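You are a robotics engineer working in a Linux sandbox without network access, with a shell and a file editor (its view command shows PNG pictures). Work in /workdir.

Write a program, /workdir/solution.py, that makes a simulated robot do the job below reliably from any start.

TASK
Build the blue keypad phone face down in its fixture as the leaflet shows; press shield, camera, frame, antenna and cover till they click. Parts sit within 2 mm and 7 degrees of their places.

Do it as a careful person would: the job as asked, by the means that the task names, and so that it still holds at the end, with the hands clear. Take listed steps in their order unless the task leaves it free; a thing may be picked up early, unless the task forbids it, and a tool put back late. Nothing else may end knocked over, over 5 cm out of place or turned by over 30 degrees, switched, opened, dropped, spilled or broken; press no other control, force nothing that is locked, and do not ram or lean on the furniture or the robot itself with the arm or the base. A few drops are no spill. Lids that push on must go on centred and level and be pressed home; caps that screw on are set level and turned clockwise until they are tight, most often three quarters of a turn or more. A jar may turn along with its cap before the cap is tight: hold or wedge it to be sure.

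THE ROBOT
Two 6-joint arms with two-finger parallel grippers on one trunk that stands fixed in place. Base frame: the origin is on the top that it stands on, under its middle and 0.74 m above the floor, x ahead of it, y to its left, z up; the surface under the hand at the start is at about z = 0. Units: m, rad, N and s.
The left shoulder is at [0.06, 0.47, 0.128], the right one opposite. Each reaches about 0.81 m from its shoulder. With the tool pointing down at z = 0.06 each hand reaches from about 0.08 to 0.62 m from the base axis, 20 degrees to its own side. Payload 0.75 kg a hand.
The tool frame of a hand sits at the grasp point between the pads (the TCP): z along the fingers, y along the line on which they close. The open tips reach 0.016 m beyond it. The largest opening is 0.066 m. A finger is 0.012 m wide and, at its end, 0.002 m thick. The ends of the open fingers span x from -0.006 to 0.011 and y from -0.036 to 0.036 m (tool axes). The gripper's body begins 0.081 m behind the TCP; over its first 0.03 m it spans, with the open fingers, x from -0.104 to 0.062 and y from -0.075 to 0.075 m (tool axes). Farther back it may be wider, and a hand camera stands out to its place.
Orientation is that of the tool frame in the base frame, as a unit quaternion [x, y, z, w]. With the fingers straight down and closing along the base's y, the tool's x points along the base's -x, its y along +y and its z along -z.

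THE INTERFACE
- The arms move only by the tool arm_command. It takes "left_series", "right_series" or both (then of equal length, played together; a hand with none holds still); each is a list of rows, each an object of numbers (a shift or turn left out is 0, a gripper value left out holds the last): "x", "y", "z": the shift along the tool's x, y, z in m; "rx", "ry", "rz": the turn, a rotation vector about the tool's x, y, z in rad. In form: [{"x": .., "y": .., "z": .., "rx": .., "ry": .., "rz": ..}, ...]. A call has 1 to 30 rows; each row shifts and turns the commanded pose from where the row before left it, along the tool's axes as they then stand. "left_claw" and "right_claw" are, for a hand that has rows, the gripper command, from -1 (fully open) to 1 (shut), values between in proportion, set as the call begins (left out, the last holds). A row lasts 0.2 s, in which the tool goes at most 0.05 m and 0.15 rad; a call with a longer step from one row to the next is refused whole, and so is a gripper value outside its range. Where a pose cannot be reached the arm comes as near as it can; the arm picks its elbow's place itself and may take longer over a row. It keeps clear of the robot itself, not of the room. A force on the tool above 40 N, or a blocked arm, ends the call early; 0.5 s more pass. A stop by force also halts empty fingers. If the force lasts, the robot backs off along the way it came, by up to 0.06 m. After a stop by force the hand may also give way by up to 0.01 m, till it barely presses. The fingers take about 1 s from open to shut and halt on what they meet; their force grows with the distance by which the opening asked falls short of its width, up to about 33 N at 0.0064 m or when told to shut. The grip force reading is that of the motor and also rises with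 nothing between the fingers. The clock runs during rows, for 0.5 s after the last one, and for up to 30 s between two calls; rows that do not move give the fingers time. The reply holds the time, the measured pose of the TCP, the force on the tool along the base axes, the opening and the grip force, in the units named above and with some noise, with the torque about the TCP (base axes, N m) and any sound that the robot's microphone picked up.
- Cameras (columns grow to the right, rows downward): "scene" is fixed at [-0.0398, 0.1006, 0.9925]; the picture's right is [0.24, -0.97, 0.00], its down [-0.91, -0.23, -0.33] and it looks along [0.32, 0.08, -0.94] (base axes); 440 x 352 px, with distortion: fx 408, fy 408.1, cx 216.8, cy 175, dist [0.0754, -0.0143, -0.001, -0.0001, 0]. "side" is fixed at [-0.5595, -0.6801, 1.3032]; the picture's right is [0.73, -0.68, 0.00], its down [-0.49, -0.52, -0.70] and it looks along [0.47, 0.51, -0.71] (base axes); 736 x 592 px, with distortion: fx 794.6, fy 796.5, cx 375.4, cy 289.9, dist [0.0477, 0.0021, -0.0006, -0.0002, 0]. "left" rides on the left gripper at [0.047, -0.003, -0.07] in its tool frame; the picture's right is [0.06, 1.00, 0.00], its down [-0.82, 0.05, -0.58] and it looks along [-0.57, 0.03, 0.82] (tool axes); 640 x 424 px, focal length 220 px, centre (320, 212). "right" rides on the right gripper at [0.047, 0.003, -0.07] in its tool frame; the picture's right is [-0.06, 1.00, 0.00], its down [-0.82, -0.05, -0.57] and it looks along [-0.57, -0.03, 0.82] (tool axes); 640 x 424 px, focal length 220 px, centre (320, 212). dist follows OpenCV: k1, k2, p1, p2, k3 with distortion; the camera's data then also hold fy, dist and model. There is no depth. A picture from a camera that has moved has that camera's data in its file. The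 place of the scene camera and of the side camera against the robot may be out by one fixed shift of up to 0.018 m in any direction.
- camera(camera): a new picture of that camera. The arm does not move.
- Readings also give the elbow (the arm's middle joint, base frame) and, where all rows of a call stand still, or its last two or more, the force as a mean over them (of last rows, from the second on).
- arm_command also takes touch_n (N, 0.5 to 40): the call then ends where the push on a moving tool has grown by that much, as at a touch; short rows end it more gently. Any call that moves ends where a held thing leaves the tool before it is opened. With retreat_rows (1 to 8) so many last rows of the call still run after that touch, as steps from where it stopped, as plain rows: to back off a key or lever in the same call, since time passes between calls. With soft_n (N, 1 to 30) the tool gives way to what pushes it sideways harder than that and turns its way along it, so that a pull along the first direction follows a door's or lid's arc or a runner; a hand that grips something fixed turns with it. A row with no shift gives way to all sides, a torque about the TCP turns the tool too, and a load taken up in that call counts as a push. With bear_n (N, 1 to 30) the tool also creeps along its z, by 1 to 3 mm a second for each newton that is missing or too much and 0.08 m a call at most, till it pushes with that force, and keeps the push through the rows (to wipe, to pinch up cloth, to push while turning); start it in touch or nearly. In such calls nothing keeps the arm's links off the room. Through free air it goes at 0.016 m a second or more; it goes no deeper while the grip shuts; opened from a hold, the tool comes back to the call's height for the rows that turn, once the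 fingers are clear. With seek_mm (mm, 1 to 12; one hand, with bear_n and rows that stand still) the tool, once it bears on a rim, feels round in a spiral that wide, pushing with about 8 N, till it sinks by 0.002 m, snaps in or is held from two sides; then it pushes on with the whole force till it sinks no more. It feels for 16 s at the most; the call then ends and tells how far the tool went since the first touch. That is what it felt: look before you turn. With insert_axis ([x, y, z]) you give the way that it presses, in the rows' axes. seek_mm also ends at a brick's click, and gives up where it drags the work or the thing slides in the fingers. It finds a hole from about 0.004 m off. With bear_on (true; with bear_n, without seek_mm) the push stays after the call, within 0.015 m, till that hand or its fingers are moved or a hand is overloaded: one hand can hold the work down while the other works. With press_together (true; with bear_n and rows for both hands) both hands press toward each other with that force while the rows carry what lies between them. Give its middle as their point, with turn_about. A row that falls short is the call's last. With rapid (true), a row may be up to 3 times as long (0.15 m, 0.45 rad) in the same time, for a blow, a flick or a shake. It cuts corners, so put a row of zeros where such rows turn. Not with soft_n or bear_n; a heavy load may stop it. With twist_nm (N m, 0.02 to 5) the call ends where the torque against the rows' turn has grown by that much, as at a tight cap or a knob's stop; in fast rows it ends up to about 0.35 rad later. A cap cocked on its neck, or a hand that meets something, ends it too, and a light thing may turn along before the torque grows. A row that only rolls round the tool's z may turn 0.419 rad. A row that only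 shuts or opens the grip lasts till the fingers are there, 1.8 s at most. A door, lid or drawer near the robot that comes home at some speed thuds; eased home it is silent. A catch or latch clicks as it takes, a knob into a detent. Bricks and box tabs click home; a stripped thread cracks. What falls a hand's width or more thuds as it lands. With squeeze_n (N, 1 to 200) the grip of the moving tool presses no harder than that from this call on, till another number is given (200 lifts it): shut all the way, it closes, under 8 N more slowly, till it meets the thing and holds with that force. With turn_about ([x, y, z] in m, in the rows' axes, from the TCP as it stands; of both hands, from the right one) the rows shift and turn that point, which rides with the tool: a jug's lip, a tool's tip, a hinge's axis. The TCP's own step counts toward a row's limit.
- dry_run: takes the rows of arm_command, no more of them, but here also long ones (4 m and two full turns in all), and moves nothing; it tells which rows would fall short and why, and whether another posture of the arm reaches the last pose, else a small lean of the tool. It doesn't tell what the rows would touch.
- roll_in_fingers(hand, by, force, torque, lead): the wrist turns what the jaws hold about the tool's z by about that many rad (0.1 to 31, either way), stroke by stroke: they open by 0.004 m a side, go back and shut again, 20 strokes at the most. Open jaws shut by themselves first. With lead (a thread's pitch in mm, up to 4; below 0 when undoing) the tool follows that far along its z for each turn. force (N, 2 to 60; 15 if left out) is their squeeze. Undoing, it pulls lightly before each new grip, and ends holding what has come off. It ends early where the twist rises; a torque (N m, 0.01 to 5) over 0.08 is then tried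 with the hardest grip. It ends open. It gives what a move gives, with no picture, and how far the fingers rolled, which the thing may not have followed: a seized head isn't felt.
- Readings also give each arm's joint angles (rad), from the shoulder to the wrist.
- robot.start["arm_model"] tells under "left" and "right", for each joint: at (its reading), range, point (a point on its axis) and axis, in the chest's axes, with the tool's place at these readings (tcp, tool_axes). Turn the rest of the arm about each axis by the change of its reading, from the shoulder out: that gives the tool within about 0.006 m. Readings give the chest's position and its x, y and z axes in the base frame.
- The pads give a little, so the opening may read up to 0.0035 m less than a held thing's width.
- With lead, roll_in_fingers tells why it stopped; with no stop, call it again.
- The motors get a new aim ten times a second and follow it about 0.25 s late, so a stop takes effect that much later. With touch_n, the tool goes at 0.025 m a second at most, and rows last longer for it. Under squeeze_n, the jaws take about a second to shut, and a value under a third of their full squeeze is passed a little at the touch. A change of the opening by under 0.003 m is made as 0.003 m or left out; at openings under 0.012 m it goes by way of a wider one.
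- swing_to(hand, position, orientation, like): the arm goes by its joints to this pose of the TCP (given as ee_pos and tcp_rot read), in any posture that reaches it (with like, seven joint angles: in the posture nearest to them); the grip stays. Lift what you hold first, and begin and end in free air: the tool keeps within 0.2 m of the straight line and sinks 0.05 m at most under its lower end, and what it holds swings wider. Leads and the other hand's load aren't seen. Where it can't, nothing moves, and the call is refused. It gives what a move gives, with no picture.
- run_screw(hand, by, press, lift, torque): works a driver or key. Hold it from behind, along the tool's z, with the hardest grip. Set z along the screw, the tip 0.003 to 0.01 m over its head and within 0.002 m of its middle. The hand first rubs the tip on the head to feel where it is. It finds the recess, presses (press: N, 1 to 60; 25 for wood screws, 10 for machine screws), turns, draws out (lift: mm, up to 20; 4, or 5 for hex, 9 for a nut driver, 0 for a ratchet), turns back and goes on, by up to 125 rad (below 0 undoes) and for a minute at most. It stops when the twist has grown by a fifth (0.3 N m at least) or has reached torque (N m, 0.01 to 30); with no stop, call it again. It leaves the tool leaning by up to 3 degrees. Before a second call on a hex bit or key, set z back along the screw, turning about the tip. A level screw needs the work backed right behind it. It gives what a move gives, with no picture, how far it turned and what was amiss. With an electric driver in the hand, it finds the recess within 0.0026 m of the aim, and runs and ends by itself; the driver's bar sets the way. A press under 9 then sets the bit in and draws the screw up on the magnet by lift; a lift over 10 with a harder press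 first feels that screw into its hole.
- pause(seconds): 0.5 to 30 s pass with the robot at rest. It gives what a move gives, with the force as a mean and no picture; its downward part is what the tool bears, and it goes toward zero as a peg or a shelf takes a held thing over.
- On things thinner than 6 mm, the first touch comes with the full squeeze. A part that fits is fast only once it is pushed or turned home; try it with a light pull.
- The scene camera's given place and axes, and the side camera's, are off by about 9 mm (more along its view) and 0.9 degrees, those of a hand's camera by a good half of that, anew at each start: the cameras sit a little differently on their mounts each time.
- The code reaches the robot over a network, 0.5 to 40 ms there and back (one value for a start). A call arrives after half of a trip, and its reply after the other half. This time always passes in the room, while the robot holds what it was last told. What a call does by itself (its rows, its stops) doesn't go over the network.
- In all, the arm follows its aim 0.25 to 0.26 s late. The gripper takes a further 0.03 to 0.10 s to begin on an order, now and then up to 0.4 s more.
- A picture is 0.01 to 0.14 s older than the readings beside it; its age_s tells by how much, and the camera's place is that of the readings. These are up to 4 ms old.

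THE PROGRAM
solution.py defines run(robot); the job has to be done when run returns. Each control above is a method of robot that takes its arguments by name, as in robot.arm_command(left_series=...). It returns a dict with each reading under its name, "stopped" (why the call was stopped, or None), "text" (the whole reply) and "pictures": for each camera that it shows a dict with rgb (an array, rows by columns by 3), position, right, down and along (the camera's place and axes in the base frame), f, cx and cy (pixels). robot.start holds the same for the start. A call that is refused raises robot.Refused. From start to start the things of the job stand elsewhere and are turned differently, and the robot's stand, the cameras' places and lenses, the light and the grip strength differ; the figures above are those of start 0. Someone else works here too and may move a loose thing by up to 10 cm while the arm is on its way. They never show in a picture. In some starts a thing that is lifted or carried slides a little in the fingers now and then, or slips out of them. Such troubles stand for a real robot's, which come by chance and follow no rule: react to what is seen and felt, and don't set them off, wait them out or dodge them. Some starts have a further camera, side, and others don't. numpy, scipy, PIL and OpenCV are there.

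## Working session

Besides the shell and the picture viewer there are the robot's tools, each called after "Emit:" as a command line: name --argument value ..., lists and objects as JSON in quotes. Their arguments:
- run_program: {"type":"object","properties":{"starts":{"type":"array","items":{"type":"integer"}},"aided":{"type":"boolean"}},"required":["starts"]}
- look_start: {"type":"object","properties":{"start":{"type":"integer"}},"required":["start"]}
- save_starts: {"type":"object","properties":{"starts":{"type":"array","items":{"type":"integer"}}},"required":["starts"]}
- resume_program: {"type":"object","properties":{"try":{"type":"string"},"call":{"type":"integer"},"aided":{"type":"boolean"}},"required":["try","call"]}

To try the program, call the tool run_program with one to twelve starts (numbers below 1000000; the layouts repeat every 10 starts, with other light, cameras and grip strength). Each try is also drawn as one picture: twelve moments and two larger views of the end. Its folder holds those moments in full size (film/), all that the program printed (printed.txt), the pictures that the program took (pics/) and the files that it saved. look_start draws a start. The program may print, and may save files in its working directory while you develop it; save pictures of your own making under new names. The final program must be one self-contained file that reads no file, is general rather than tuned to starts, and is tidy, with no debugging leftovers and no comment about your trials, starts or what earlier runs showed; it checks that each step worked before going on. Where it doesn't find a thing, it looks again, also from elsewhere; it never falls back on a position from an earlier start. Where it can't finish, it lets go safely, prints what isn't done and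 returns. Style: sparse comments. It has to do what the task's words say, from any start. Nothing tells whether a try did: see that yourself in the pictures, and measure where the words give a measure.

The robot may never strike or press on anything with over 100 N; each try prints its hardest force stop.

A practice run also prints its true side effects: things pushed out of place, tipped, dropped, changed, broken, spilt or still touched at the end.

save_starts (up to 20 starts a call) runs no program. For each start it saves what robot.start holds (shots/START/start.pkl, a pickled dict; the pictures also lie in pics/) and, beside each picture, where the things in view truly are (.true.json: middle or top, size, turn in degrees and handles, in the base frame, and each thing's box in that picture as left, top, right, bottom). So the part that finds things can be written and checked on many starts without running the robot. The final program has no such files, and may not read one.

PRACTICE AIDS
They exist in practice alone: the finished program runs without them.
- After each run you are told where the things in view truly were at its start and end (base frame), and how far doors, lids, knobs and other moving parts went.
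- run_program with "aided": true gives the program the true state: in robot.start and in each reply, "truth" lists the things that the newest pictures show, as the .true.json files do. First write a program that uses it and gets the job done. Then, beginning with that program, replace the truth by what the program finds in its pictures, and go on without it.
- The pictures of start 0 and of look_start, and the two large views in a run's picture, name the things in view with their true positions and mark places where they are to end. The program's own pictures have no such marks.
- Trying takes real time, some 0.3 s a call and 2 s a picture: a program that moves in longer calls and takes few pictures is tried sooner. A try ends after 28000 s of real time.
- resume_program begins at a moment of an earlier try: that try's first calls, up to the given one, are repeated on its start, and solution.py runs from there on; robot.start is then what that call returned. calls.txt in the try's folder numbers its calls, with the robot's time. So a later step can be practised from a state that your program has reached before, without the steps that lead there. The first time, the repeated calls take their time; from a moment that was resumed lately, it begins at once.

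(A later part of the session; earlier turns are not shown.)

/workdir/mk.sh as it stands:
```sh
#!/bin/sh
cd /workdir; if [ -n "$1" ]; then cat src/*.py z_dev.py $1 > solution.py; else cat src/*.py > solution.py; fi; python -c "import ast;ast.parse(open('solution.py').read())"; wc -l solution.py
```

```bash
cd /workdir && ./mk.sh && cp solution.py /tmp/final_034.py && sed -n 1,480p solution.py | head -c 29000
```

```text
1538 solution.py
"""Builds the keypad phone in its fixture. Lengths are in mm; a part's x axis points to the phone's top."""
from contextlib import suppress
from dataclasses import dataclass, replace
from functools import cached_property
from itertools import product

import cv2
import numpy as np
from numpy.lib.stride_tricks import sliding_window_view
from numpy.linalg import inv, norm
from scipy.linalg import block_diag
from scipy.spatial.transform import Rotation


# ---------------------------------------------------------------- geometry

def twist(v):
    T = np.eye(4)
    T[:3, :3] = cv2.Rodrigues(np.array(v[3:], float))[0]
    T[:3, 3] = v[:3]
    return T


def untwist(T):
    return np.r_[T[:3, 3], Rotation.from_matrix(T[:3, :3]).as_rotvec()]


def frame(x=0.0, y=0.0, z=0.0, yaw=0.0):
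    return twist((x, y, z, 0, 0, np.radians(yaw)))


def tilted(pitch, roll=0.0):
    return twist((0, 0, 0, 0, -np.radians(pitch), 0)) @ twist((0, 0, 0, np.radians(roll), 0, 0))


DOWN = np.diag([-1.0, 1, -1, 1])
DEGREES = np.r_[1, 1, 1, [np.pi / 180] * 3]


def six(T):
    return untwist(T) / DEGREES


def moved(T, points):
    return np.asarray(points, float) @ T[:3, :3].T + T[:3, 3]


def heading(T):
    return np.degrees(np.arctan2(T[1, 0], T[0, 0]))


def lean(T):
    return np.degrees(np.arccos(np.clip(T[2, 2], -1, 1)))


def adjoint(T):
    A = np.zeros((6, 6))
    A[:3, :3] = A[3:, 3:] = T[:3, :3]
    A[:3, 3:] = np.cross(T[:3, 3], T[:3, :3].T).T
    return A


def forward(side, q):
    """The tool's pose and the joints' screws; side is 1 for the left arm and -1 for the right."""
    roll, bend = np.array([0.0, 0, -side]), np.array([0.0, 1, 0])
    links = [(0, 0, roll), (0, 0, bend), (60, 300, bend), (0, 300, roll), (0, 0, bend), (0, 0, roll)]
    T, screws = frame(60, 470 * side, 128.2), []
    for (x, z, axis), angle in zip(links, q):
        T = T @ twist((x, 0, z, *(axis * angle)))
        axis = T[:3, :3] @ axis
        screws.append(np.r_[np.cross(T[:3, 3], axis), axis])
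    return T @ frame(z=199.7), np.array(screws).T


def inverse(side, T):
    """Joint angles for a tool pose, or for the nearest one where it lies out of reach."""
    x, y, z = T[:3, 3] - 199.7 * T[:3, 2] - (60, 470 * side, 128.2)
    upper, kink = np.hypot(300, 60), np.arctan2(60, 300)
    elbow = np.arccos(np.clip((x * x + y * y + z * z - upper ** 2 - 300 ** 2) / (600 * upper), -1, 1))
    shoulder = np.arctan2(np.hypot(x, y), z) - np.arctan2(300 * np.sin(elbow), upper + 300 * np.cos(elbow))
    waist = np.arctan2(y, x)
    M = (frame(yaw=np.degrees(waist)) @ twist((0, 0, 0, 0, shoulder + elbow, 0)))[:3, :3].T @ T[:3, :3]
    return np.array([-side * waist, shoulder - kink, elbow + kink, -side * np.arctan2(M[1, 2], M[0, 2]),
                     np.arccos(min(M[2, 2], 1)), -side * np.arctan2(M[2, 1], -M[2, 0])])


# ---------------------------------------------------------------- what is known, as one Kalman filter

class World:
    def __init__(self):
        self.bodies, self.P = [], np.zeros((0, 0))

    def shift(self, step):
        for body in self.bodies:
            body.shift(step[body.slot])

    def snapshot(self):
        return [(body.parent, body.state.copy()) for body in self.bodies], self.P.copy()

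    def restore(self, snapshot):
        for body, (parent, state) in zip(self.bodies, snapshot[0]):
            body.parent, body.state = parent, state.copy()
        self.P = snapshot[1].copy()

    def best(self, trial, options):
        """Runs the trial on each option from the same knowledge, keeps the best outcome and gives its score."""
        before, results = self.snapshot(), []
        for option in options:
            self.restore(before)
            results.append((trial(*option), self.snapshot()))
        score, outcome = max(results, key=lambda result: result[0], default=(0, before))
        self.restore(outcome)
        return score

    def measure(self, H, surprise, sigma):
        gain = self.P @ H.T @ inv(H @ self.P @ H.T + np.diag(np.square(sigma)))
        self.P = self.P - gain @ H @ self.P
        self.shift(gain @ surprise)


class Body:
    """A pose in its parent's frame, uncertain by sigma (mm and degrees along its own axes)."""

    def __init__(self, world, parent, state, sigma, shape=None):
        self.world, self.parent, self.state, self.shape, self.sigma = world, parent, state, shape, sigma
        self.slot = slice(len(world.P), len(world.P) + 6)
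        self.match, self.seen = 0.0, 0
        world.bodies.append(self)
        world.P = block_diag(world.P, np.zeros((6, 6)))
        self.loosen(sigma)

    def local(self):
        return self.state, adjoint(self.state)

    def shift(self, step):
        self.state = self.state @ twist(step)

    def pose(self):
        return self.parent.pose() @ self.local()[0] if self.parent else self.local()[0]

    def screws(self):
        if self.parent:
            J, above = self.parent.screws(), adjoint(self.parent.pose())
        else:
            J, above = np.zeros((6, len(self.world.P))), np.eye(6)
        J[:, self.slot] = above @ self.local()[1]
        return J

    def against(self, other):
        """How the filter's state moves this body against another, along its own axes."""
        return adjoint(inv(self.pose())) @ (self.screws() - (other.screws() if other else 0))

    def doubt(self, other):
        G = self.against(other)
        return np.sqrt(np.maximum(np.diag(G @ self.world.P @ G.T), 0)) / DEGREES

    def loosen(self, sigma, axes=np.eye(6)):
        spread = axes * DEGREES * sigma
        self.world.P[self.slot, self.slot] += spread @ spread.T

    def put(self, parent, state, sigma):
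        self.parent, self.state = parent, state
        self.world.P[self.slot] = self.world.P[:, self.slot] = 0
        self.loosen(sigma)

    def attach(self, parent):
        F = np.eye(len(self.world.P))
        F[self.slot] = self.against(parent)
        self.world.P = F @ self.world.P @ F.T
        self.parent, self.state = parent, inv(parent.pose()) @ self.pose() if parent else self.pose()

    def turn(self, yaw):
        F = np.eye(len(self.world.P))
        F[self.slot, self.slot] = adjoint(frame(yaw=-yaw))
        self.state, self.world.P = self.state @ frame(yaw=yaw), F @ self.world.P @ F.T

    def fade(self, keep):
        self.state = twist(keep * untwist(self.state))
        self.world.P[self.slot] *= keep
        self.world.P[:, self.slot] *= keep
        self.loosen(np.sqrt(1 - keep ** 2) * np.array(self.sigma))


class Linkage(Body):
    """An arm at its joint readings; its state is the errors of those readings."""

    def __init__(self, world, base, side):
        super().__init__(world, base, np.zeros(6), (0.005, 0.015, 0.015, 1.5, 2.5, 4))
        self.side, self.readings, self.cached = side, np.zeros(6), (None, None)

    def local(self):
        q = self.readings + self.state
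        if not np.array_equal(q, self.cached[0]):
            self.cached = q, forward(self.side, q)
        return self.cached[1]

    def shift(self, step):
        self.state = self.state + step


# ---------------------------------------------------------------- shapes

def rect(x, y, w, h, r=0.0):
    n = 1 if r == 0 else 3 if r < 1.6 else 7
    points = []
    for k, (sx, sy) in enumerate([(1, 1), (-1, 1), (-1, -1), (1, -1)]):
        for a in np.linspace(k * np.pi / 2, (k + 1) * np.pi / 2, n):
            points.append((x + sx * (w / 2 - r) + r * np.cos(a), y + sy * (h / 2 - r) + r * np.sin(a)))
    return np.array(points)


def disc(x, y, d):
    a = np.linspace(0, 2 * np.pi, 24 if d > 5 else 12, endpoint=False)
    return np.c_[x + d / 2 * np.cos(a), y + d / 2 * np.sin(a)]


def prism(outline, z0, z1, colour, holes=(), side=0.5, shiny=False):
    side = np.multiply(colour, side) if np.isscalar(side) else side
    return [([np.asarray(outline, float)] + [h[::-1] for h in holes], z0, z1, tuple(map(float, colour)),
             tuple(map(float, side)), shiny)]


def paint(outline, z, colour, shiny=False):
    return prism(outline, z + 0.01, z + 0.01, colour, shiny=shiny)


class Shape:
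    """Upright prisms, cut into layers that are painted from the lowest up."""

    def __init__(self, prisms):
        self.layers, corners, following, n = [], [], [], 0
        for loops, z0, z1, colour, side, shiny in prisms:
            ends = np.cumsum([0] + [len(l) for l in loops])
            xy = np.vstack(loops)
            step = np.concatenate([np.roll(np.arange(a, b), -1) for a, b in zip(ends, ends[1:])])
            cuts = np.linspace(z0, z1, 1 + max(1, int(np.ceil((z1 - z0) / 2.6))))
            for lo, hi in zip(cuts, cuts[1:]):
                corners.append(np.c_[xy, np.full(len(xy), lo), np.full(len(xy), hi)])
                following.append(step + n)
                self.layers.append((hi, n + ends, colour, hi > lo and side, hi == z1, z0 == lo < hi, shiny))
                n += len(xy)
        corners = np.vstack(corners)
        self.low, self.high, self.next = corners[:, :3], corners[:, [0, 1, 3]], np.concatenate(following)
        edge = self.low[self.next] - self.low
        self.outward = np.c_[edge[:, 1], -edge[:, 0], np.zeros(n)] / (norm(edge, axis=1)[:, None] + 1e-9)
        self.half, self.top = np.abs(self.low[:, :2]).max(0), self.high[:, 2].max()
        self.radius, self.corners = norm(self.low[:, :2], axis=1).max(), np.vstack([self.low, self.high])

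    def faces(self, eye, up, low, high):
        """For each layer its nearness to the eye, height, gloss and visible polygons, from the projected corners."""
        quads = np.stack([low, low[self.next], high[self.next], high], 1)
        facing, lit = ((eye - self.low) * self.outward).sum(1) > 0, np.round(np.maximum(self.outward @ up, 0) ** 2, 1)
        shades = [(light, facing & (lit == light)) for light in np.unique(lit)]
        for z, ends, colour, side, top, bottom, shiny in self.layers:
            mine = slice(ends[0], ends[-1])
            polygons = [(quads[mine][shown[mine]], tuple(a + (b - a) * light for a, b in zip(side, colour)))
                        for light, shown in shades if side and shown[mine].any()]
            if top if eye[2] > z else bottom:
                loops = np.split((high if eye[2] > z else low)[mine], ends[1:-1] - ends[0])
                polygons.append((loops, colour if abs(up[2]) > 0.6 else tuple(0.55 * value for value in colour)))
            yield abs(eye[2]) - abs(eye[2] - z), z, shiny, polygons

    @cached_property
    def surface(self):
        """Points on the upper faces, half a millimetre apart."""
        half = int(2 * self.radius) + 2
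        heights = np.full((2 * half + 1,) * 2, -np.inf, np.float32)
        for z, ends, _, _, top, *_ in sorted(self.layers, key=lambda layer: layer[0]):
            if top:
                corners = np.int32((2 * self.high[ends[0]:ends[-1], :2] + half) * 16)
                cv2.fillPoly(heights, np.split(corners, ends[1:-1] - ends[0]), float(z), shift=4)
        v, u = np.nonzero(np.isfinite(heights))
        return np.c_[(u - half) / 2, (v - half) / 2, heights[v, u]]


# ---------------------------------------------------------------- the kit

BOARD, BLUE, STEEL, GOLD = (200, 185, 155), (52, 70, 112), (170, 160, 150), (215, 165, 80)
MAT, PLATE = (60, 120, 135), (150, 140, 135)
GREY, BLACK, WHITE, ORANGE = (80, 79, 80), (30, 28, 28), (225, 215, 200), (215, 110, 45)
CASE = rect(0, 0, 134, 56, 7)
CAVITY = rect(0, 0, 130.8, 52.8, 5.4)
BOARDS = {'large': (170, 336), 'small': (190, 276)}


def brackets(x, y, w, h, long_x, long_y, thick, z0, z1, colour, side=1.0, inset=0.0):
    out = []
    for sx, sy in product((-0.5, 0.5), repeat=2):
        for outline in (rect(x + sx * (w - long_x), y + sy * (h + thick + inset), long_x, thick - inset),
                        rect(x + sx * (w + thick + inset), y + sy * (h - long_y), thick - inset, long_y)):
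            out += prism(outline, z0, z1, colour, side=side)
    return out


def fixture_model():
    out = prism(rect(0, 0, 182, 90.8, 6), -6, 0, PLATE, shiny=True)
    out += paint([(89.9, 0), (77, 11), (77, -11)], 0, (190, 60, 50))
    out += brackets(0, 0, 134.8, 56.8, 22, 22, 5.9, 0, 2.45, np.multiply(ORANGE, 0.8), 0.7)
    out += brackets(0, 0, 134.8, 56.8, 22, 22, 5.9, 2.45, 4.9, ORANGE, 0.75, 1.7)
    for x in (-83, 83):
        for y in (-37.1, 37.1):
            out += prism(disc(x, y, 7.7), 0, 0.8, (185, 175, 165), shiny=True)
    return out


def shell_model():
    dark = np.multiply(BLUE, 0.4)
    out = prism(CASE, 0, 1.5, np.multiply(BLUE, 0.7), [rect(-26, 0, 51, 41)], 0.7)
    out += prism(CASE, 1.5, 7.1, BLUE, [CAVITY]) + paint(rect(30, 0, 40, 32), 1.5, (95, 100, 95))
    for x, pin in ((-59.5, 16.5), (58, -16.5)):
        out += prism(disc(x, pin, 5.6), 1.5, 5.6, BLUE) + prism(disc(x, -pin, 5.6), 1.5, 5.6, BLUE)
        out += prism(disc(x, pin, 2.6), 5.6, 8.9, np.multiply(BLUE, 0.8))
    for x, w, h, long_x, long_y in ((30, 44.7, 36.7, 7, 7), (58.9, 8.7, 16.7, 4.35, 3), (-59.8, 7.7, 12.7, 3.85, 3)):
        out += brackets(x, 0, w, h, long_x, long_y, 1.1, 1.5, 2.7, dark)
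    return out


def main_board_model():
    out = prism(rect(0, 0, 126, 44, 3), 0, 1, (45, 110, 60), [disc(58, -16.5, 3.5), disc(-59.5, 16.5, 3.5)])
    for x, w, h, top in ((-38, 17, 20, 3), (-17, 17, 20, 3), (-59.6, 6, 8, 3.7)):
        out += prism(rect(x, 0, w, h), 1, top, STEEL)
    out += prism(rect(13, 3, 10.5, 10.5), 1, 2.3, (70, 62, 62)) + prism(rect(22, -6, 6, 8), 1, 2.3, (70, 62, 62))
    out += brackets(16, 0, 27.6, 31.6, 6, 6, 0.8, 1, 3.3, STEEL, 0.6)
    return out + brackets(49, 0, 13, 13, 4, 4, 0.8, 1, 3.7, BLACK, 0.6)


def inner_frame_model():
    dark = np.multiply(GREY, 0.6)
    out = prism(CASE, 0, 5.6, GREY, [CAVITY]) + prism(CASE, 5.6, 6.8, GREY, [rect(49, 0, 13.8, 13.8)])
    out += prism(CASE, 6.8, 8.5, GREY, [CAVITY]) + paint(rect(-17, 0, 52, 30, 1), 6.8, WHITE)
    for x, y, w, h, long_x, long_y, top in ((-17, 0, 60.7, 40.7, 9, 9, 9.5), (-56.5, 0, 11.6, 42.6, 5.8, 4, 9.1),
                                            (58, 16, 8.7, 12.7, 4.35, 3, 8.5)):
        out += brackets(x, y, w, h, long_x, long_y, 0.9, 6.8, top, dark)
    for y, d in ((-12.5, 20.8), (14, 12.8)):
        out += prism(disc(29, y, d + 1.6), 6.8, 9.4, dark, [disc(29, y, d)], 1)
    for y in (-4, 0, 4):
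        out += prism(rect(14.1, y, 1.6, 2.4), 6.8, 9.8, GOLD)
    return out


def cover_model():
    out = prism(CASE, 0, 8.8, BLUE) + prism(rect(0, 0, 133, 55, 6.5), 8.8, 9.4, BLUE, side=1)
    out += paint(disc(49, 0, 12), 9.4, WHITE) + paint(disc(49, 0, 8.7), 9.41, BLACK)
    for k in range(-2, 3):
        out += paint(rect(29 + 3 * k, -12.5, 1.2, 14 - 2 * abs(k)), 9.4, (55, 55, 60))
    return out


def display_model():
    out = prism(rect(0, 0, 44, 36, 1), 0, 4, (175, 170, 165), side=0.75, shiny=True)
    out += paint(rect(-16.7, 0, 8.6, 22), 4, (225, 140, 35)) + paint(rect(3, 0, 23.4, 13.8), 4, WHITE, True)
    return out + paint(rect(2.7, 0.6, 16.8, 6.6), 4.01, (125, 118, 105))


def key_sheet_model():
    out = prism(rect(0, 0, 55, 45, 2), 1.8, 5.5, WHITE, side=0.7, shiny=True)
    out += paint(disc(19.7, 0, 10.9), 5.5, (115, 112, 112))
    for x in -19.95 + 9.56 * np.arange(4):
        for y in (-12.45, 0, 12.45):
            out += paint(disc(x, y, 6.8), 5.5, (150, 145, 142))
    return out


def padded_model(w, h, colour):
    out = prism(rect(0, 0, w, h, 1.4), 0, 3.8, colour, side=0.7, shiny=True)
    return out + paint(rect(0, h / 4, 1.8, 1.8), 3.8, GOLD) + paint(rect(0, -h / 4, 1.8, 1.8), 3.8, GOLD)


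def shield_model():
    out = prism(rect(0, 0, 26, 30, 0.8), 0, 3, (165, 155, 145), side=0.7, shiny=True)
    return out + [dot for x in (-8, 0, 8) for y in (-10, 0, 10) for dot in paint(disc(x, y, 1.3), 3, BLACK)]


def camera_model():
    out = prism(rect(0, 0, 12, 12, 0.8), 0, 6.7, (100, 93, 88), side=0.55, shiny=True)
    out += paint(rect(0, 0, 12, 12, 0.8), 6.7, BLACK, True)
    out += prism(disc(0, 0, 7.6), 6.7, 10.3, (55, 53, 53), side=0.55, shiny=True)
    return out + paint(disc(0, 0, 4.7), 10.3, (48, 58, 115))


def torch_model():
    return prism(rect(0, 0, 8, 12, 1), 0, 6, WHITE, side=0.65, shiny=True) + paint(disc(0, 0, 5), 6, (230, 195, 60))


def motor_model():
    return prism(disc(0, 0, 12), 0, 5.1, STEEL, side=0.6, shiny=True) + paint(disc(0, 0, 9), 5.1, (55, 95, 150))


def ringer_model():
    out = prism(disc(0, 0, 20), 0, 5.8, (55, 52, 52), side=0.7) + paint(disc(0, 0, 17), 5.8, (130, 128, 128))
    return out + paint(disc(0, 0, 8), 5.81, (175, 168, 158), True)


def battery_model():
    return prism(rect(0, 0, 60, 40, 1.4), 0, 7, WHITE, side=0.6) + paint(rect(27.6, 0, 4.75, 39.6), 7, (70, 65, 62))


def antenna_model():
    out, turns = prism(rect(0, 0, 11, 42, 1.7), 0, 5.8, (165, 45, 35), side=0.6), (18.2, 8.1, 0, -8.1, -18.2)
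    for y in turns:
        out += paint(rect(0, y, 7.4, 1.4), 5.8, GOLD)
    for x, a, b in zip((3, -3, 3, -3), turns, turns[1:]):
        out += paint(rect(x, (a + b) / 2, 1.4, a - b), 5.8, GOLD)
    return out


def shifted(prisms, x, y, z, yaw):
    T = frame(x, y, z, yaw)
    return [([loop @ T[:2, :2].T + (x, y) for loop in loops], z0 + z, z1 + z, *rest) for loops, z0, z1, *rest in prisms]


@dataclass
class Kind:
    name: str
    model: list
    board: str          # the board that it comes on
    stored: tuple       # x, y, z and turn on that board
    stand: tuple        # size of the block under it there
    holder: str
    seat: tuple         # x, y, z in the holder
    grips: list         # x, height and turn of the fingertips on the part, and their lowest z in the holder
    turns: int = 1      # in how many turns it looks the same; 0 if round
    press: tuple = ()   # the points to press on till it clicks
    hides: tuple = ()   # the parts that it covers for good
    play: float = 0     # how far it may be jogged in its seat while it takes other parts
    centred: tuple = () # a point that has to lie exactly, for the next parts to pass over it


def along_case(height):
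    return [(x, height, 0, 0) for x in (0, 18, -18, 35, -35)]


KIT = [
    Kind('front shell', shell_model(), 'large', (0, -126, 7, 2), (120, 48),
         'fixture', (0, 0, 0), along_case(2.5), play=0.1),
    Kind('display', display_model(), 'small', (-52, -102, 7, 3), (31.7, 23.5),
         'front shell', (30, 0, 1.5), [(0, 1.2, 0, 1.8)]),
    Kind('key sheet', key_sheet_model(), 'small', (40, -102, 7, -3), (41, 30.5),
         'front shell', (-26, 0, -0.2), [(0, 2.6, 90, 3.7), (0, 3.2, 0, 7.6)]),
    Kind('microphone', padded_model(7, 12, (65, 135, 65)), 'small', (-22, -34, 7, 0), (5.9, 8.8),
         'front shell', (-59.8, 0, 1.5), [(2.2, 1.8, 0, 5.5)], turns=2),
    Kind('earpiece', padded_model(8, 16, (60, 57, 58)), 'small', (-66, -34, 7, 0), (6.7, 10.8),
         'front shell', (58.9, 0, 1.5), [(-2.2, 1.8, 0, 5.5)], turns=2),
    Kind('main board', main_board_model(), 'large', (0, -42, 7, -2), (100, 26.5),
         'front shell', (0, 0, 6), [(8.5, -1.2, 0, 7.2), (-17, 1.3, 0, 0)], play=0.6, centred=(49, 0, 0),
         hides=('display', 'key sheet', 'microphone', 'earpiece')),
    Kind('shield', shield_model(), 'small', (28, -34, 7, 4), (17.6, 19.6),
         'main board', (16, 0, 1.1), [(0, 0.9, 0, 1)], turns=2, press=[(0, 0)]),
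    Kind('camera', camera_model(), 'small', (76, -34, 7, 0), (10, 10),
         'main board', (49, 0, 1.1), [(0, 3, 0, 3.7)], turns=4, press=[(0, 0)]),
    Kind('inner frame', inner_frame_model(), 'large', (0, 42, 0, 1), None,
         'front shell', (0, 0, 6.3), along_case(2.8), press=[(0, 0), (-40, 0), (36, 2)],
         hides=('main board', 'shield')),
    Kind('torch', torch_model(), 'small', (44, 26, 7, 0), (7, 9),
         'inner frame', (58, 16, 6.8), [(0, 2.5, 0, 8.5)], turns=2),
    Kind('motor', motor_model(), 'small', (-6, 26, 7, 0), (8, 8),
         'inner frame', (29, 14, 6.8), [(0, 2.4, 0, 9.4)], turns=0),
    Kind('ringer', ringer_model(), 'small', (-62, 26, 7, 0), (12.8, 12.8),
         'inner frame', (29, -12.5, 6.8), [(0, 2.6, 0, 9.4)], turns=0),
    Kind('battery', battery_model(), 'small', (26, 96, 7, 3), (43, 27.5),
         'inner frame', (-17, 0, 6.8), [(0, 2.2, 0, 6.8)]),
    Kind('antenna', antenna_model(), 'small', (-62, 96, 7, -3), (9, 31),
         'inner frame', (-56.5, 0, 6.8), [(0, 2.5, 0, 9.1)], turns=2, press=[(0, 0)]),
    Kind('back cover', cover_model(), 'large', (0, 126, 0, -1), None,
         'inner frame', (0, 0, 7.2), along_case(3), press=[(0, 0), (-40, 0), (36, 0)],
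         hides=('torch', 'motor', 'ringer', 'battery', 'antenna')),
]


def stands_model(board):
    return [block for kind in KIT if kind.board == board and kind.stand
            for block in prism(rect(*kind.stored[:2], *kind.stand), 0, 7, np.multiply(BOARD, 0.87), side=0.3)]


def stocked_model(board):
    return [layer for kind in KIT if kind.board == board for layer in shifted(kind.model, *kind.stored)]


# ---------------------------------------------------------------- vision
```

```bash
cd /workdir && cat src/e_vision.py
```

```text
# ---------------------------------------------------------------- vision

FINGER = np.array([(14.9, 14.5, -15), (8.5, 1.35, 15.8), (8.5, 0, 15.8), (-1.45, 0, 15.8), (-16.2, 4.1, -25)])
SLACK = DEGREES * (0.08, 0.08, 0.08, 0.04, 0.04, 0.04)


def square(size):
    return np.ones((size, size), np.uint8)


class Picture:
    def __init__(self, shot, arm):
        self.rgb, self.arm, self.reading, self.opening = shot['rgb'].astype(np.float32), arm, arm.reading, arm.opening
        self.f, self.centre = shot['f'], np.array([shot['cx'] - 0.5, shot['cy'] - 0.5])
        self.size = np.array(self.rgb.shape[1::-1])
        self.matched, self.explained = np.zeros((2, *self.rgb.shape[:2]), np.uint8)
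        red, green, blue = cv2.split(cv2.blur(self.rgb, (3, 3)) + 3)
        self.teal = (green > 1.3 * red) & (blue > 0.85 * green) & (blue < 1.4 * green)

    def seen_pose(self, body):
        return inv(self.arm.camera.pose()) @ body.pose()

    def project(self, points):
        return points[..., :2] / np.maximum(points[..., 2:], 5) * self.f + self.centre

    def rays(self, pixels):
        return np.c_[(pixels - self.centre) / self.f, np.ones(len(pixels))]

    def finger_corners(self):
        return [(FINGER + (0, self.opening / 2, 0)) * (1, side, 1) for side in (-1, 1)]

    def fingers(self, fine=1):
        mask = np.zeros(self.size[::-1] * fine, np.uint8)
        for corners, border in zip(self.finger_corners(), (-9, self.size[0] + 9)):
            line = self.project(moved(self.seen_pose(self.arm.tool), corners))
            line = np.vstack([(border, line[0, 1] - 8), line, 4 * line[-1] - 3 * line[-2], (border, 900)])
            cv2.fillPoly(mask, [np.int32(((line + 0.5) * fine - 0.5) * 16)], 1, shift=4)
        return mask

    def redness(self, body, point):
        self.arm.assume(self.reading)
        u, v = self.project(moved(self.seen_pose(body), point))
        red, green, blue = cv2.getRectSubPix(self.rgb, (3, 3), (u, v)).mean((0, 1)) + 10
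        return red / (green + blue)

    def shows(self, body):
        points = moved(self.seen_pose(body), body.shape.high)
        pixels = self.project(points)
        inside = (points[:, 2] > 30) & (pixels > 0).all(1) & (pixels < self.size).all(1)
        return inside.any() and points[:, 2].min() > 10


def camera_pose(shot):
    T = frame(*np.multiply(shot['position'], 1000))
    T[:3, :3] = Rotation.from_matrix(np.c_[shot['right'], shot['down'], shot['along']]).as_matrix()
    return T


def render(picture, bodies, fine=4):
    """Colours of the bodies as the picture should show them, and which layer owns each pixel."""
    jobs, spread = [], []
    for body in bodies:
        shape, T, (*up, level) = body.shape, picture.seen_pose(body), body.pose()[2]
        low, high = picture.project(moved(T, shape.low)), picture.project(moved(T, shape.high))
        spread += [low, high]
        level += 30 * (up[2] < 0.7)
        faces = shape.faces(inv(T)[:3, 3], up, low, high)
        jobs += [(level + near, bodies.index(body), *layer) for near, *layer in faces]
    spread = np.vstack(spread)
    corner = np.clip(spread.min(0) - 8, 0, picture.size - 16).astype(int)
    w, h = np.clip(spread.max(0) + 8, corner + 16, picture.size).astype(int) - corner
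    jobs.sort(key=lambda job: job[0])
    polygons = [(k, *polygon) for k, job in enumerate(jobs, 1) for polygon in job[4]]
    owner, window = np.zeros((h, w), np.uint16), np.s_[corner[1]:corner[1] + h, corner[0]:corner[0] + w]
    for k, loops, _ in polygons:
        cv2.fillPoly(owner, [np.int32((loop - corner) * 16) for loop in loops], k, shift=4)
    votes = (picture.teal[window] - 0.4) * (owner + picture.fingers()[window] == 0)
    ground = np.uint8([BOARD, MAT])[np.uint8(cv2.GaussianBlur(np.float32(votes), (0, 0), 6) > 0)]
    canvas = cv2.resize(ground, None, fx=fine, fy=fine, interpolation=cv2.INTER_NEAREST)
    for _, loops, colour in polygons:
        cv2.fillPoly(canvas, [np.int32(((loop - corner + 0.5) * fine - 0.5) * 16) for loop in loops], colour, shift=4)
    colours = cv2.resize(canvas, (w, h), interpolation=cv2.INTER_AREA).astype(np.float32)
    return colours, owner, corner, np.array([(0, 0, 1)] + [job[1:4] for job in jobs])


def structure(image):
    gx, gy = (cv2.Sobel(image, -1, *d, scale=1 / 8) for d in ((1, 0), (0, 1)))
    return (cv2.transform(a * b, np.ones((1, 3))) for a, b in ((gx, gx), (gy, gy), (gx, gy)))


def slopes(image, pixels, normals, taps):
    along = normals[:, ::-1] * [-1, 1]
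    total = 0
    for side in (-1, 0, 1):
        grid = np.float32(pixels[:, None] + side * along[:, None] + taps[:, None] * normals[:, None])
        total = total + cv2.remap(image, grid[..., 0], grid[..., 1], cv2.INTER_CUBIC, borderMode=cv2.BORDER_REPLICATE)
    return (total[:, 2:] - total[:, :-2]) / 3


def edge_offsets(picture, colours, corner, pixels, normals, shiny, reach, blur):
    """For each drawn edge, the three likeliest offsets to the picture's edge, and how well each matches."""
    image = picture.rgb if blur < 1 else cv2.GaussianBlur(picture.rgb, (0, 0), np.sqrt(blur ** 2 - 0.4))
    step = 0.5 if blur < 1 else 1.0
    half, shifts = int(round(3 * max(blur, 0.8) / step)), int(reach / step)
    model = slopes(colours, pixels - corner, normals, step * np.arange(-half - 1, half + 2))
    real = slopes(image, pixels, normals, step * np.arange(-half - shifts - 1, half + shifts + 2))
    window = np.hanning(2 * half + 5)[2:-2].astype(np.float32)
    both, energy = (sliding_window_view(a, 2 * half + 1, axis=1) for a in (real, (real ** 2).sum(2)))
    both, energy = np.einsum('nsct,ntc->ns', both, model * window[:, None]), energy @ window
    size = np.sqrt((model ** 2).sum(2) @ window + 1e-6)[:, None]
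    score = both / size / np.sqrt(energy + (0.06 * size) ** 2 + 150)
    score[shiny] = np.maximum(score[shiny], -0.9 * score[shiny])
    a, b, c = score[:, :-2], score[:, 1:-1], score[:, 2:]
    peaks = np.where((b > a) & (b >= c), np.maximum(b, 0), 0)
    best = np.argsort(-peaks, axis=1)[:, :3]
    a, b, c, quality = (np.take_along_axis(x, best, 1) for x in (a, b, c, peaks))
    return step * (best + 1 - shifts + np.clip(0.5 * (a - c) / np.minimum(a - 2 * b + c, -1e-6), -1, 1)), quality


def body_edges(picture, bodies, blur):
    colours, owner, corner, layers = render(picture, bodies)
    colours = cv2.GaussianBlur(colours, (0, 0), blur)
    xx, yy, xy = structure(colours)
    strength = np.sqrt(xx + yy)
    h, w = owner.shape
    free = cv2.dilate(picture.fingers(), square(7))[corner[1]:corner[1] + h, corner[0]:corner[0] + w] == 0
    cells = (strength * free)[2:2 + (h - 4) // 3 * 3, 2:2 + (w - 4) // 3 * 3]
    cells = cells.reshape(len(cells) // 3, 3, -1, 3).transpose(0, 2, 1, 3).reshape(len(cells) // 3, -1, 9)
    row, col = np.nonzero(cells.max(2) > 8 / blur)
    best = cells[row, col].argmax(1)
    v, u = 2 + 3 * row + best // 3, 2 + 3 * col + best % 3
    angle = 0.5 * np.arctan2(2 * xy[v, u], xx[v, u] - yy[v, u])
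    du, dv = np.rint(np.cos(angle)).astype(int), np.rint(np.sin(angle)).astype(int)
    front = cv2.dilate(owner, square(3))[v, u]
    keep = (strength[v, u] >= np.maximum(strength[v + dv, u + du], strength[v - dv, u - du])) & (front > 0)
    u, v, angle, (which, height, _) = u[keep], v[keep], angle[keep], layers[front[keep]].T
    shiny = cv2.dilate(np.uint8(layers[:, 2])[owner], square(3))[v, u] > 0
    pixels, which = np.c_[u, v] + corner * 1.0, which.astype(int)
    rays, T = picture.rays(pixels), np.array([picture.seen_pose(body) for body in bodies])[which]
    depth = (height + (T[:, :3, 2] * T[:, :3, 3]).sum(1)) / (rays * T[:, :3, 2]).sum(1)
    limits = np.array([np.sort(moved(picture.seen_pose(body), body.shape.corners)[:, 2])[[0, -1]] for body in bodies])
    depth = np.clip(depth, *limits[which].T)
    return colours, corner, pixels, np.c_[np.cos(angle), np.sin(angle)], shiny, which, rays * depth[:, None]


def finger_edges(picture, bodies, blur):
    cover = cv2.resize(np.float32(picture.fingers(4)), tuple(picture.size), interpolation=cv2.INTER_AREA)
    colours = cv2.GaussianBlur(np.dstack([170 - 140 * cover] * 3), (0, 0), blur)
    points, normals = [], []
    for corners in picture.finger_corners():
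        corners = moved(picture.seen_pose(bodies[0]), corners)
        for a, b, shares in ((1, 0, (0.03, 0.8, 30)), (1, 2, (0.5, 0.5, 1)),
                             (2, 3, (0.15, 0.85, 5)), (3, 4, (0.05, 0.8, 30))):
            along = np.diff(picture.project(corners[[a, b]]), axis=0)[0]
            points += [corners[a] + share * (corners[b] - corners[a]) for share in np.linspace(*shares)]
            normals += [along[::-1] * (1, -1) / norm(along)] * shares[2]
    points, nothing = np.array(points), np.zeros(len(points), int)
    return colours, np.zeros(2), picture.project(points), np.array(normals), nothing > 0, nothing, points


def fit(picture, bodies, reaches=(4, 2.5), edges=body_edges):
    """Updates the filter so that the bodies' edges lie on the picture's; notes on each body how well it matches."""
    camera = picture.arm.camera
    world, done = camera.world, np.zeros(len(camera.world.P))
    picture.arm.assume(picture.reading)
    for body in bodies:
        body.match, body.seen = 0.0, 0
    for reach in reaches:
        blur = 0.65 if reach <= 5 else reach / 7
        colours, corner, pixels, normals, shiny, which, points = edges(picture, bodies, blur)
        if len(pixels) < 6:
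            return world.shift(-done)
        offsets, quality = edge_offsets(picture, colours, corner, pixels, normals, shiny, reach, blur)
        pull = np.c_[normals, -(normals * points[:, :2] / points[:, 2:]).sum(1)] * picture.f / points[:, 2:]
        J, slack = np.zeros((len(pixels), 6 * len(bodies))), []
        for k, body in enumerate(bodies):
            back, mine = inv(picture.seen_pose(body)), which == k
            local = pull[mine] @ back[:3, :3].T
            J[mine, 6 * k:6 * k + 6] = np.c_[local, np.cross(moved(back, points[mine]), local)]
            share = 0.12 / (body.shape.radius if body.shape else 30)
            slack += [np.eye(3) * 0.07 ** 2 + np.outer(back[:3, 3], back[:3, 3]) * share ** 2,
                      np.diag(np.square([2, 2, 1])) * share ** 2]
        G = np.vstack([body.against(camera) for body in bodies])
        S = G @ world.P @ G.T + block_diag(*slack) + (G[:, camera.slot] * SLACK ** 2) @ G[:, camera.slot].T
        already = J @ (G @ done)
        change = np.zeros(len(pixels))
        for spread in np.geomspace(reach / 1.6, 0.6 * blur + 0.1, 10):
            belief = quality ** 4 * np.exp(-0.5 * ((offsets - change[:, None]) / spread) ** 2)
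            sure = belief.sum(1)
            aim = (belief * offsets).sum(1) / (sure + 1e-12)
            weighted = J.T * (sure / (sure + 0.15) / (spread + 0.5) ** 2)
            A = weighted @ J
            mix = inv(np.eye(len(A)) + A @ S)
            push = mix @ (weighted @ (aim + already))
            change = J @ (S @ push) - already
        step = world.P @ (G.T @ push)
        world.shift(step - done)
        done = step
    P = world.P - world.P @ G.T @ mix @ A @ G @ world.P
    world.P = (P + P.T) / 2
    agree = (quality * (np.abs(offsets - change[:, None]) < 0.9)).max(1)
    u, v = np.int32(np.clip(pixels, 0, picture.size - 1)).T
    picture.matched[v, u] = agree > 0.5
    for k, body in enumerate(bodies):
        mine = (which == k) & (picture.explained[v, u] == 0)
        body.match, body.seen = agree[mine].sum() / max(mine.sum(), 1), mine.sum()


def likeness(picture, body):
    """How well the picture's colours agree with the body's, from 0 to 1."""
    picture.arm.assume(picture.reading)
    colours, owner, (u, v), _ = render(picture, [body])
    window = slice(v, v + owner.shape[0]), slice(u, u + owner.shape[1])
    inside = cv2.erode(np.uint8(owner > 0), square(3)) > picture.fingers()[window]
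    if inside.sum() < 8:
        return 0.0
    features = []
    for image, cast in ((picture.rgb[window], (0.03, 0, -0.03)), (cv2.GaussianBlur(colours, (0, 0), 0.65), 0)):
        values = np.log(image[inside] + 15) - cast
        grey = values.mean(1, keepdims=True)
        tint = values - grey
        feature = np.c_[tint - tint.mean(0) / 2, (grey - grey.mean()) / 5, np.full(len(grey), 0.1)].ravel()
        features.append(feature / norm(feature))
    return max(features[0] @ features[1], 0.0)


def contours(rgb):
    """Strength and doubled direction of edges, scaled so that shade and contrast matter little."""
    xx, yy, xy = structure(cv2.GaussianBlur(np.log(np.maximum(rgb, 0) + 12), (0, 0), 0.8))
    return np.dstack([xx - yy, 2 * xy]) / (xx + yy + 0.0014)[..., None] ** 0.8


def plan_of(shape, pose, scale):
    half = int(np.abs(moved(pose, shape.corners)[:, :2]).max() * scale) + 5
    plan = np.full((8 * half + 4, 8 * half + 4, 3), MAT, np.uint8)
    low, high = ((moved(pose, points)[:, :2] * scale + half + 0.5) * 4 - 0.5 for points in (shape.low, shape.high))
    for *_, polygons in sorted(shape.faces(1e4 * pose[2, :3], pose[2, :3], low, high), key=lambda layer: layer[0]):
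        for loops, colour in polygons:
            cv2.fillPoly(plan, [np.int32(loop * 16) for loop in loops], colour, shift=4)
    return cv2.resize(plan, (2 * half + 1,) * 2, interpolation=cv2.INTER_AREA).astype(np.float32)


def candidates(picture, pose, shape, span, turn, count, rest=np.eye(4)):
    """Likely poses of a shape that lies in the plane of the given pose, within span and turn of it, best first."""
    picture.arm.assume(picture.reading)
    T = inv(picture.arm.camera.pose()) @ pose
    scale = float(np.clip(24 / shape.radius, 0.3, 1.6))
    half, height = int((span + shape.radius) * scale) + 6, 0.8 * moved(rest, shape.corners)[:, 2].max()
    x, y = np.meshgrid(*[np.arange(-half, half + 1) / scale] * 2)
    grid = np.float32(picture.project(moved(T, np.stack([x, y, np.full_like(x, height)], -1))))
    smooth = cv2.GaussianBlur(picture.rgb, (0, 0), 0.4 * max(picture.f / norm(T[:3, 3]) / scale, 1))
    view = cv2.remap(smooth, grid, None, cv2.INTER_LINEAR, borderMode=cv2.BORDER_REPLICATE)
    shown, explained = (cv2.remap(mask, grid, None, cv2.INTER_NEAREST)
                        for mask in (1 - picture.fingers(), picture.explained))
    shown = np.float32(cv2.erode(shown, square(5)) > explained)
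    seen, found = contours(view) * shown[..., None], []
    energy, steps = (seen ** 2).sum(2), int(turn / np.degrees(2.2 / scale / shape.radius) + 0.7)
    for yaw in np.linspace(-turn, turn, max(2 * steps, 1), endpoint=False):
        plan = plan_of(shape, frame(yaw=yaw) @ rest, scale)
        model, inside = contours(plan), cv2.dilate(np.float32((plan != MAT).any(2)), square(3))
        weight = (model ** 2).sum(2)
        both, expected, present = (cv2.matchTemplate(*pair, cv2.TM_CCORR)
                                   for pair in ((seen, model), (shown, weight), (energy, inside)))
        score = both / np.sqrt((expected + 0.8 * weight.sum()) * (present + 0.4 * weight.sum()))
        v, u = np.nonzero((score == cv2.dilate(score, square(7))) & (score > 0.5 * score.max()))
        found += zip(score[v, u], (u - len(score) // 2) / scale, (v - len(score) // 2) / scale, np.full(len(u), yaw))
    kept = []
    for c in sorted(found, reverse=True):
        if len(kept) < count and all(np.hypot(c[1] - k[1], c[2] - k[2]) > 5 / scale or abs(c[3] - k[3]) > 40
                                     for k in kept):
            kept.append(c)
    return [(score, pose @ frame(x, y, 0, yaw) @ rest) for score, x, y, yaw in kept]


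class Limb:
    """An arm's place in the filter: its base, joints, tool and camera."""

    def __init__(self, world, name, start):
        self.name, self.side = name, 1 if name == 'left' else -1
        self.note(start)
        self.base = Body(world, None, np.eye(4), (2, 2, 2, 0.3, 0.3, 0.3))
        self.linkage = Linkage(world, self.base, self.side)
        self.wrist = Body(world, self.linkage, np.eye(4), (1, 1, 1, 0.3, 0.3, 0.3))
        self.tool = Body(world, self.wrist, np.eye(4), (0.35, 0.35, 0.35, 0.15, 0.15, 0.15))
        mount = inv(self.reading) @ camera_pose(start['pictures'][name])
        self.camera = Body(world, self.tool, mount, (4, 4, 4, 0.6, 0.6, 0.6))
        self.linkage.readings, self.assumed = inverse(self.side, self.reading), self.reading

    def note(self, reply):
        self.reading = frame(*np.multiply(reply[self.name + '_ee_pos'], 1000))
        self.reading[:3, :3] = Rotation.from_quat(reply[self.name + '_tcp_rot']).as_matrix()
        self.opening = reply[self.name + '_gripper_width'] * 1000

    def assume(self, reading):
        if reading is not self.assumed:
            step = untwist(inv(self.assumed) @ reading)
            self.tool.fade(np.exp(-(norm(step[:3]) + 150 * norm(step[3:])) / 150))
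            self.linkage.readings, self.assumed = inverse(self.side, reading), reading
```

```bash
cd /workdir && cat src/f_arm.py
```

```text
# ---------------------------------------------------------------- arms

TIP = frame(3.5, 0, 15.8) @ DOWN                        # between the fingertips, z up along the fingers
PARK = {'left': frame(330, 340, 150, -45), 'right': frame(260, -390, 140, 60)}
PLAY = np.array([4, 10.5, 8, 4, 2, 5]) / 1000           # how far friction holds each joint back, rad
SAG = np.array([0, -9, 0, 8, -1, 0]) / 1000             # how far each joint is aimed beyond its place to begin with
STIFFNESS = np.array([43, 265, 227, 10.4, 37, 10.4]) * 1000
SIDE = 577                                              # the arms stay within the table's sides, where a wall may stand
LOWEST, HIGHEST = np.array([-3, -1.2, 0.62, -3, 0.2, -2.95]), np.array([3, 1.2, 3.05, 3, 2.15, 2.95])


class Trouble(Exception):
    pass


class Mishap(Trouble):
    """A part is not where it should be, and has to be looked for."""


def raised(T, height):
    return frame(z=height) @ T


def between(A, B, step, turn):
    v = untwist(inv(A) @ B)
    n = int(np.ceil(max(norm(v[:3]) / step, norm(v[3:]) / turn, 1e-6)))
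    return [A @ twist(v * k / n) for k in range(1, n + 1)]


def row(A, B):
    v = untwist(inv(A) @ B)
    return dict(zip(('x', 'y', 'z', 'rx', 'ry', 'rz'), map(float, np.r_[v[:3] / 1000, v[3:]])))


def overhang(q):
    """How far the upper arm, leaning back, stands out over the table's side."""
    return 470 - 300 * np.sin(q[1]) * np.sin(q[0]) + 55 * np.cos(q[0]) - SIDE


class Arm(Limb):
    """Moves the fingertips to true poses, allowing for the readings' errors and the joints' sag and play."""

    def __init__(self, robot, world, name):
        super().__init__(world, name, robot.start)
        self.robot, self.other, self.held, self.clicks = robot, None, None, 0
        self.sag, self.trend = SAG, np.zeros(6)
        self.rebase()

    def rebase(self):
        self.command, self.aim = self.reading, inverse(self.side, self.reading)

    def tips(self):
        self.assume(self.reading)
        return self.tool.pose() @ TIP

    def outward(self, T):
        return T[:2, 3] - (60, 470 * self.side)

    def joints_for(self, tips):
        T = inv(self.base.pose()) @ tips @ inv(self.wrist.state @ self.tool.state @ TIP)
        return inverse(self.side, T) - self.linkage.state

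    def reaches(self, tips, margin=15):
        if not all(((LOWEST < q) & (q < HIGHEST)).all() for q in map(self.joints_for, (tips, raised(tips, 25)))):
            return False
        if overhang(self.joints_for(tips)) > 0 or abs(moved(tips, (0, 0, 145))[1]) + 100 > SIDE:
            return False
        away = min(self.outward(tips), tips[:2, 3], key=norm)
        if norm(away) > 260:
            return True
        self.other.park()
        out, near = (forward(self.side, self.joints_for(frame(*away * step / norm(away)) @ tips) + SAG)[0]
                     for step in (55, -margin))
        reply = self.robot.dry_run(**{self.name + '_series': [row(self.command, out), row(out, near)]})
        return 'fall short' not in reply['text']

    def bowed(self, T):
        """Joint angles for a tool pose, which leans forward as far as it takes to keep the upper arm over the table."""
        for _ in range(3):
            T[:3, :3] = tilted(-max(overhang(inverse(self.side, T)), 0) / 2.8)[:3, :3] @ T[:3, :3]
        return inverse(self.side, T)

    def rows_through(self, path, load=0.0):
        rows = []
        for q in path:
            self.trend = np.where(np.abs(q - self.aim) > 3e-4, np.sign(q - self.aim), self.trend)
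            self.aim = q
            lead = self.sag + PLAY * self.trend + load
            lead[1] += max(norm(self.outward(forward(self.side, q)[0])) - 400, 0) * (2.5 * self.trend[1] - 5) / 1e5
            for T in between(self.command, forward(self.side, q + lead)[0], 49, 0.148):
                rows.append(row(self.command, T))
                self.command = T
        return rows

    def listen(self, reply):
        self.clicks += 'snap' in reply['text'] or 'click' in reply['text']

    def send(self, rows, **options):
        """Plays the rows; tells whether all of them ran."""
        for first in range(0, len(rows), 30):
            origin = self.reading[:2, 3]
            reply = self.robot.arm_command(**{self.name + '_series': rows[first:first + 30]}, **options)
            self.note(reply)
            self.force = np.array(reply.get(self.name + '_mean force', reply[self.name + '_force']))
            self.listen(reply)
            stopped = reply['stopped'] or 'out of reach' in reply['text']
            if stopped:
                self.rebase()
            if self.held and (self.opening < self.held.width - 3 or 'left the tool' in reply['text']):
                back = origin - self.reading[:2, 3]
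                self.held.put(None, frame(*back * 65 / max(norm(back), 65)) @ self.held.pose(), np.zeros(6))
                raise Mishap(f'the {self.held.kind.name} slipped out of the fingers')
            if stopped:
                return False
        return True

    def load(self, force):
        """How far the soft joints must be aimed beyond their place for the tips to press straight down."""
        T, screws = forward(self.side, self.aim)
        down = np.array([0, 0, -force])
        return screws.T @ np.r_[down, np.cross((T @ TIP)[:3, 3], down)] / STIFFNESS

    def go(self, *goals, step=35, force=0):
        path = [self.aim]
        for end in map(self.joints_for, goals):
            if abs(end[5] - path[-1][5]) > 1.5:
                path += [np.r_[path[-1][:5], roll] for roll in np.linspace(path[-1][5], end[5], 5)[1:]]
            A, B = (forward(self.side, q)[0] for q in (path[-1], end))
            path += map(self.bowed, between(A, B, step, min(0.02 + step / 200, 0.11)))
        return self.send(self.rows_through(path[1:], self.load(force)) + [{}])

    def push(self, force):
        load = self.load(force)
        self.trend = np.sign(load) * (np.abs(load) > 1e-3)
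        return self.send(self.rows_through([self.aim], load) + [{}] * 3)

    def learn(self, gain):
        """Corrects the aim; what exceeds a likely sag is put down to rows that the robot has left out."""
        sag = self.sag + gain * np.clip(self.aim - inverse(self.side, self.reading), -0.015, 0.015)
        self.sag = np.clip(sag, SAG - 0.03, SAG + 0.03)
        self.command = forward(self.side, inverse(self.side, self.command) + self.sag - sag)[0]

    def travel(self, goal, height=55):
        """Up, across and down, with the other arm out of the way; higher if something stops the arm."""
        if goal is not PARK[self.name]:
            self.other.park()
        for extra in (0, 25, 60):
            here = self.tips()
            level = max(height + extra, min(here[2, 3], goal[2, 3]))
            if norm(goal[:2, 3] - here[:2, 3]) < 15 and norm(six(inv(here) @ goal)[3:]) < 15 and not extra:
                level = min(here[2, 3], goal[2, 3])
            if self.go(*(raised(T, level - T[2, 3]) for T in (here, goal) if T[2, 3] < level - 1), goal):
                return self.learn(0.5)
        raise Trouble(f'the {self.name} arm was stopped on its way')

    def park(self, height=55):
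        if norm(self.tips()[:2, 3] - PARK[self.name][:2, 3]) > 30:
            self.travel(PARK[self.name], height)

    def miss(self, goal, sideways, upward):
        """How far the tips are from the goal, as a share of the tolerances."""
        off = six(inv(goal) @ self.tips())
        return max(norm(off[:2]) / sideways, abs(off[2]) / upward, norm(off[3:]) / (0.4 + sideways / 2))

    def swung(self, goal, rise):
        """A pose on the way down to the goal; the way swings, so that each joint keeps turning in one direction."""
        reach = norm(self.outward(goal))
        out, T = np.r_[self.outward(goal), 0] / reach, raised(goal, rise)
        swing = np.interp(reach, (460, 570), (0.27, 0.1)) * np.cross((0, 0, 1), out) + 0.2 * out
        T[:3, :3] = cv2.Rodrigues(np.radians(swing * rise))[0] @ T[:3, :3]
        return T

    def approach(self, goal, low, look, sideways, upward):
        """Comes down onto goal(), correcting the aim and looking from low above it; False if the tips are blocked."""
        for n in range(5):
            self.go(raised(goal(), low + 11), self.swung(goal(), low + 11), self.swung(goal(), low + 5), step=3)
            self.learn(0.9)
            self.go(self.swung(goal(), low), step=3)
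            self.learn(0.65)
            look()
            if n < 3 and self.miss(self.swung(goal(), low), sideways + 0.8, upward + 1) > 1:
                continue
            deeper = 0.3
            for _ in range(3):
                free, high = self.go(self.swung(goal(), -deeper), step=2.6), self.tips()[2, 3] - goal()[2, 3]
                if not free or self.force[2] > 9 and high > 1:
                    return False
                if high < upward:
                    break
                deeper += min(high, 1.5)
            if self.miss(goal(), sideways, upward + 0.6) < 1 + n / 6:
                break
        return True

    def grip(self, opening):
        self.send([{}], squeeze_n=14, **{self.name + '_claw': float(np.clip(1 - opening / 33, -1, 1))})

    def picture(self):
        reply = self.robot.camera(camera=self.name)
        self.listen(reply)
        self.assume(self.reading)
        return Picture(reply['pictures'][self.name], self)
```

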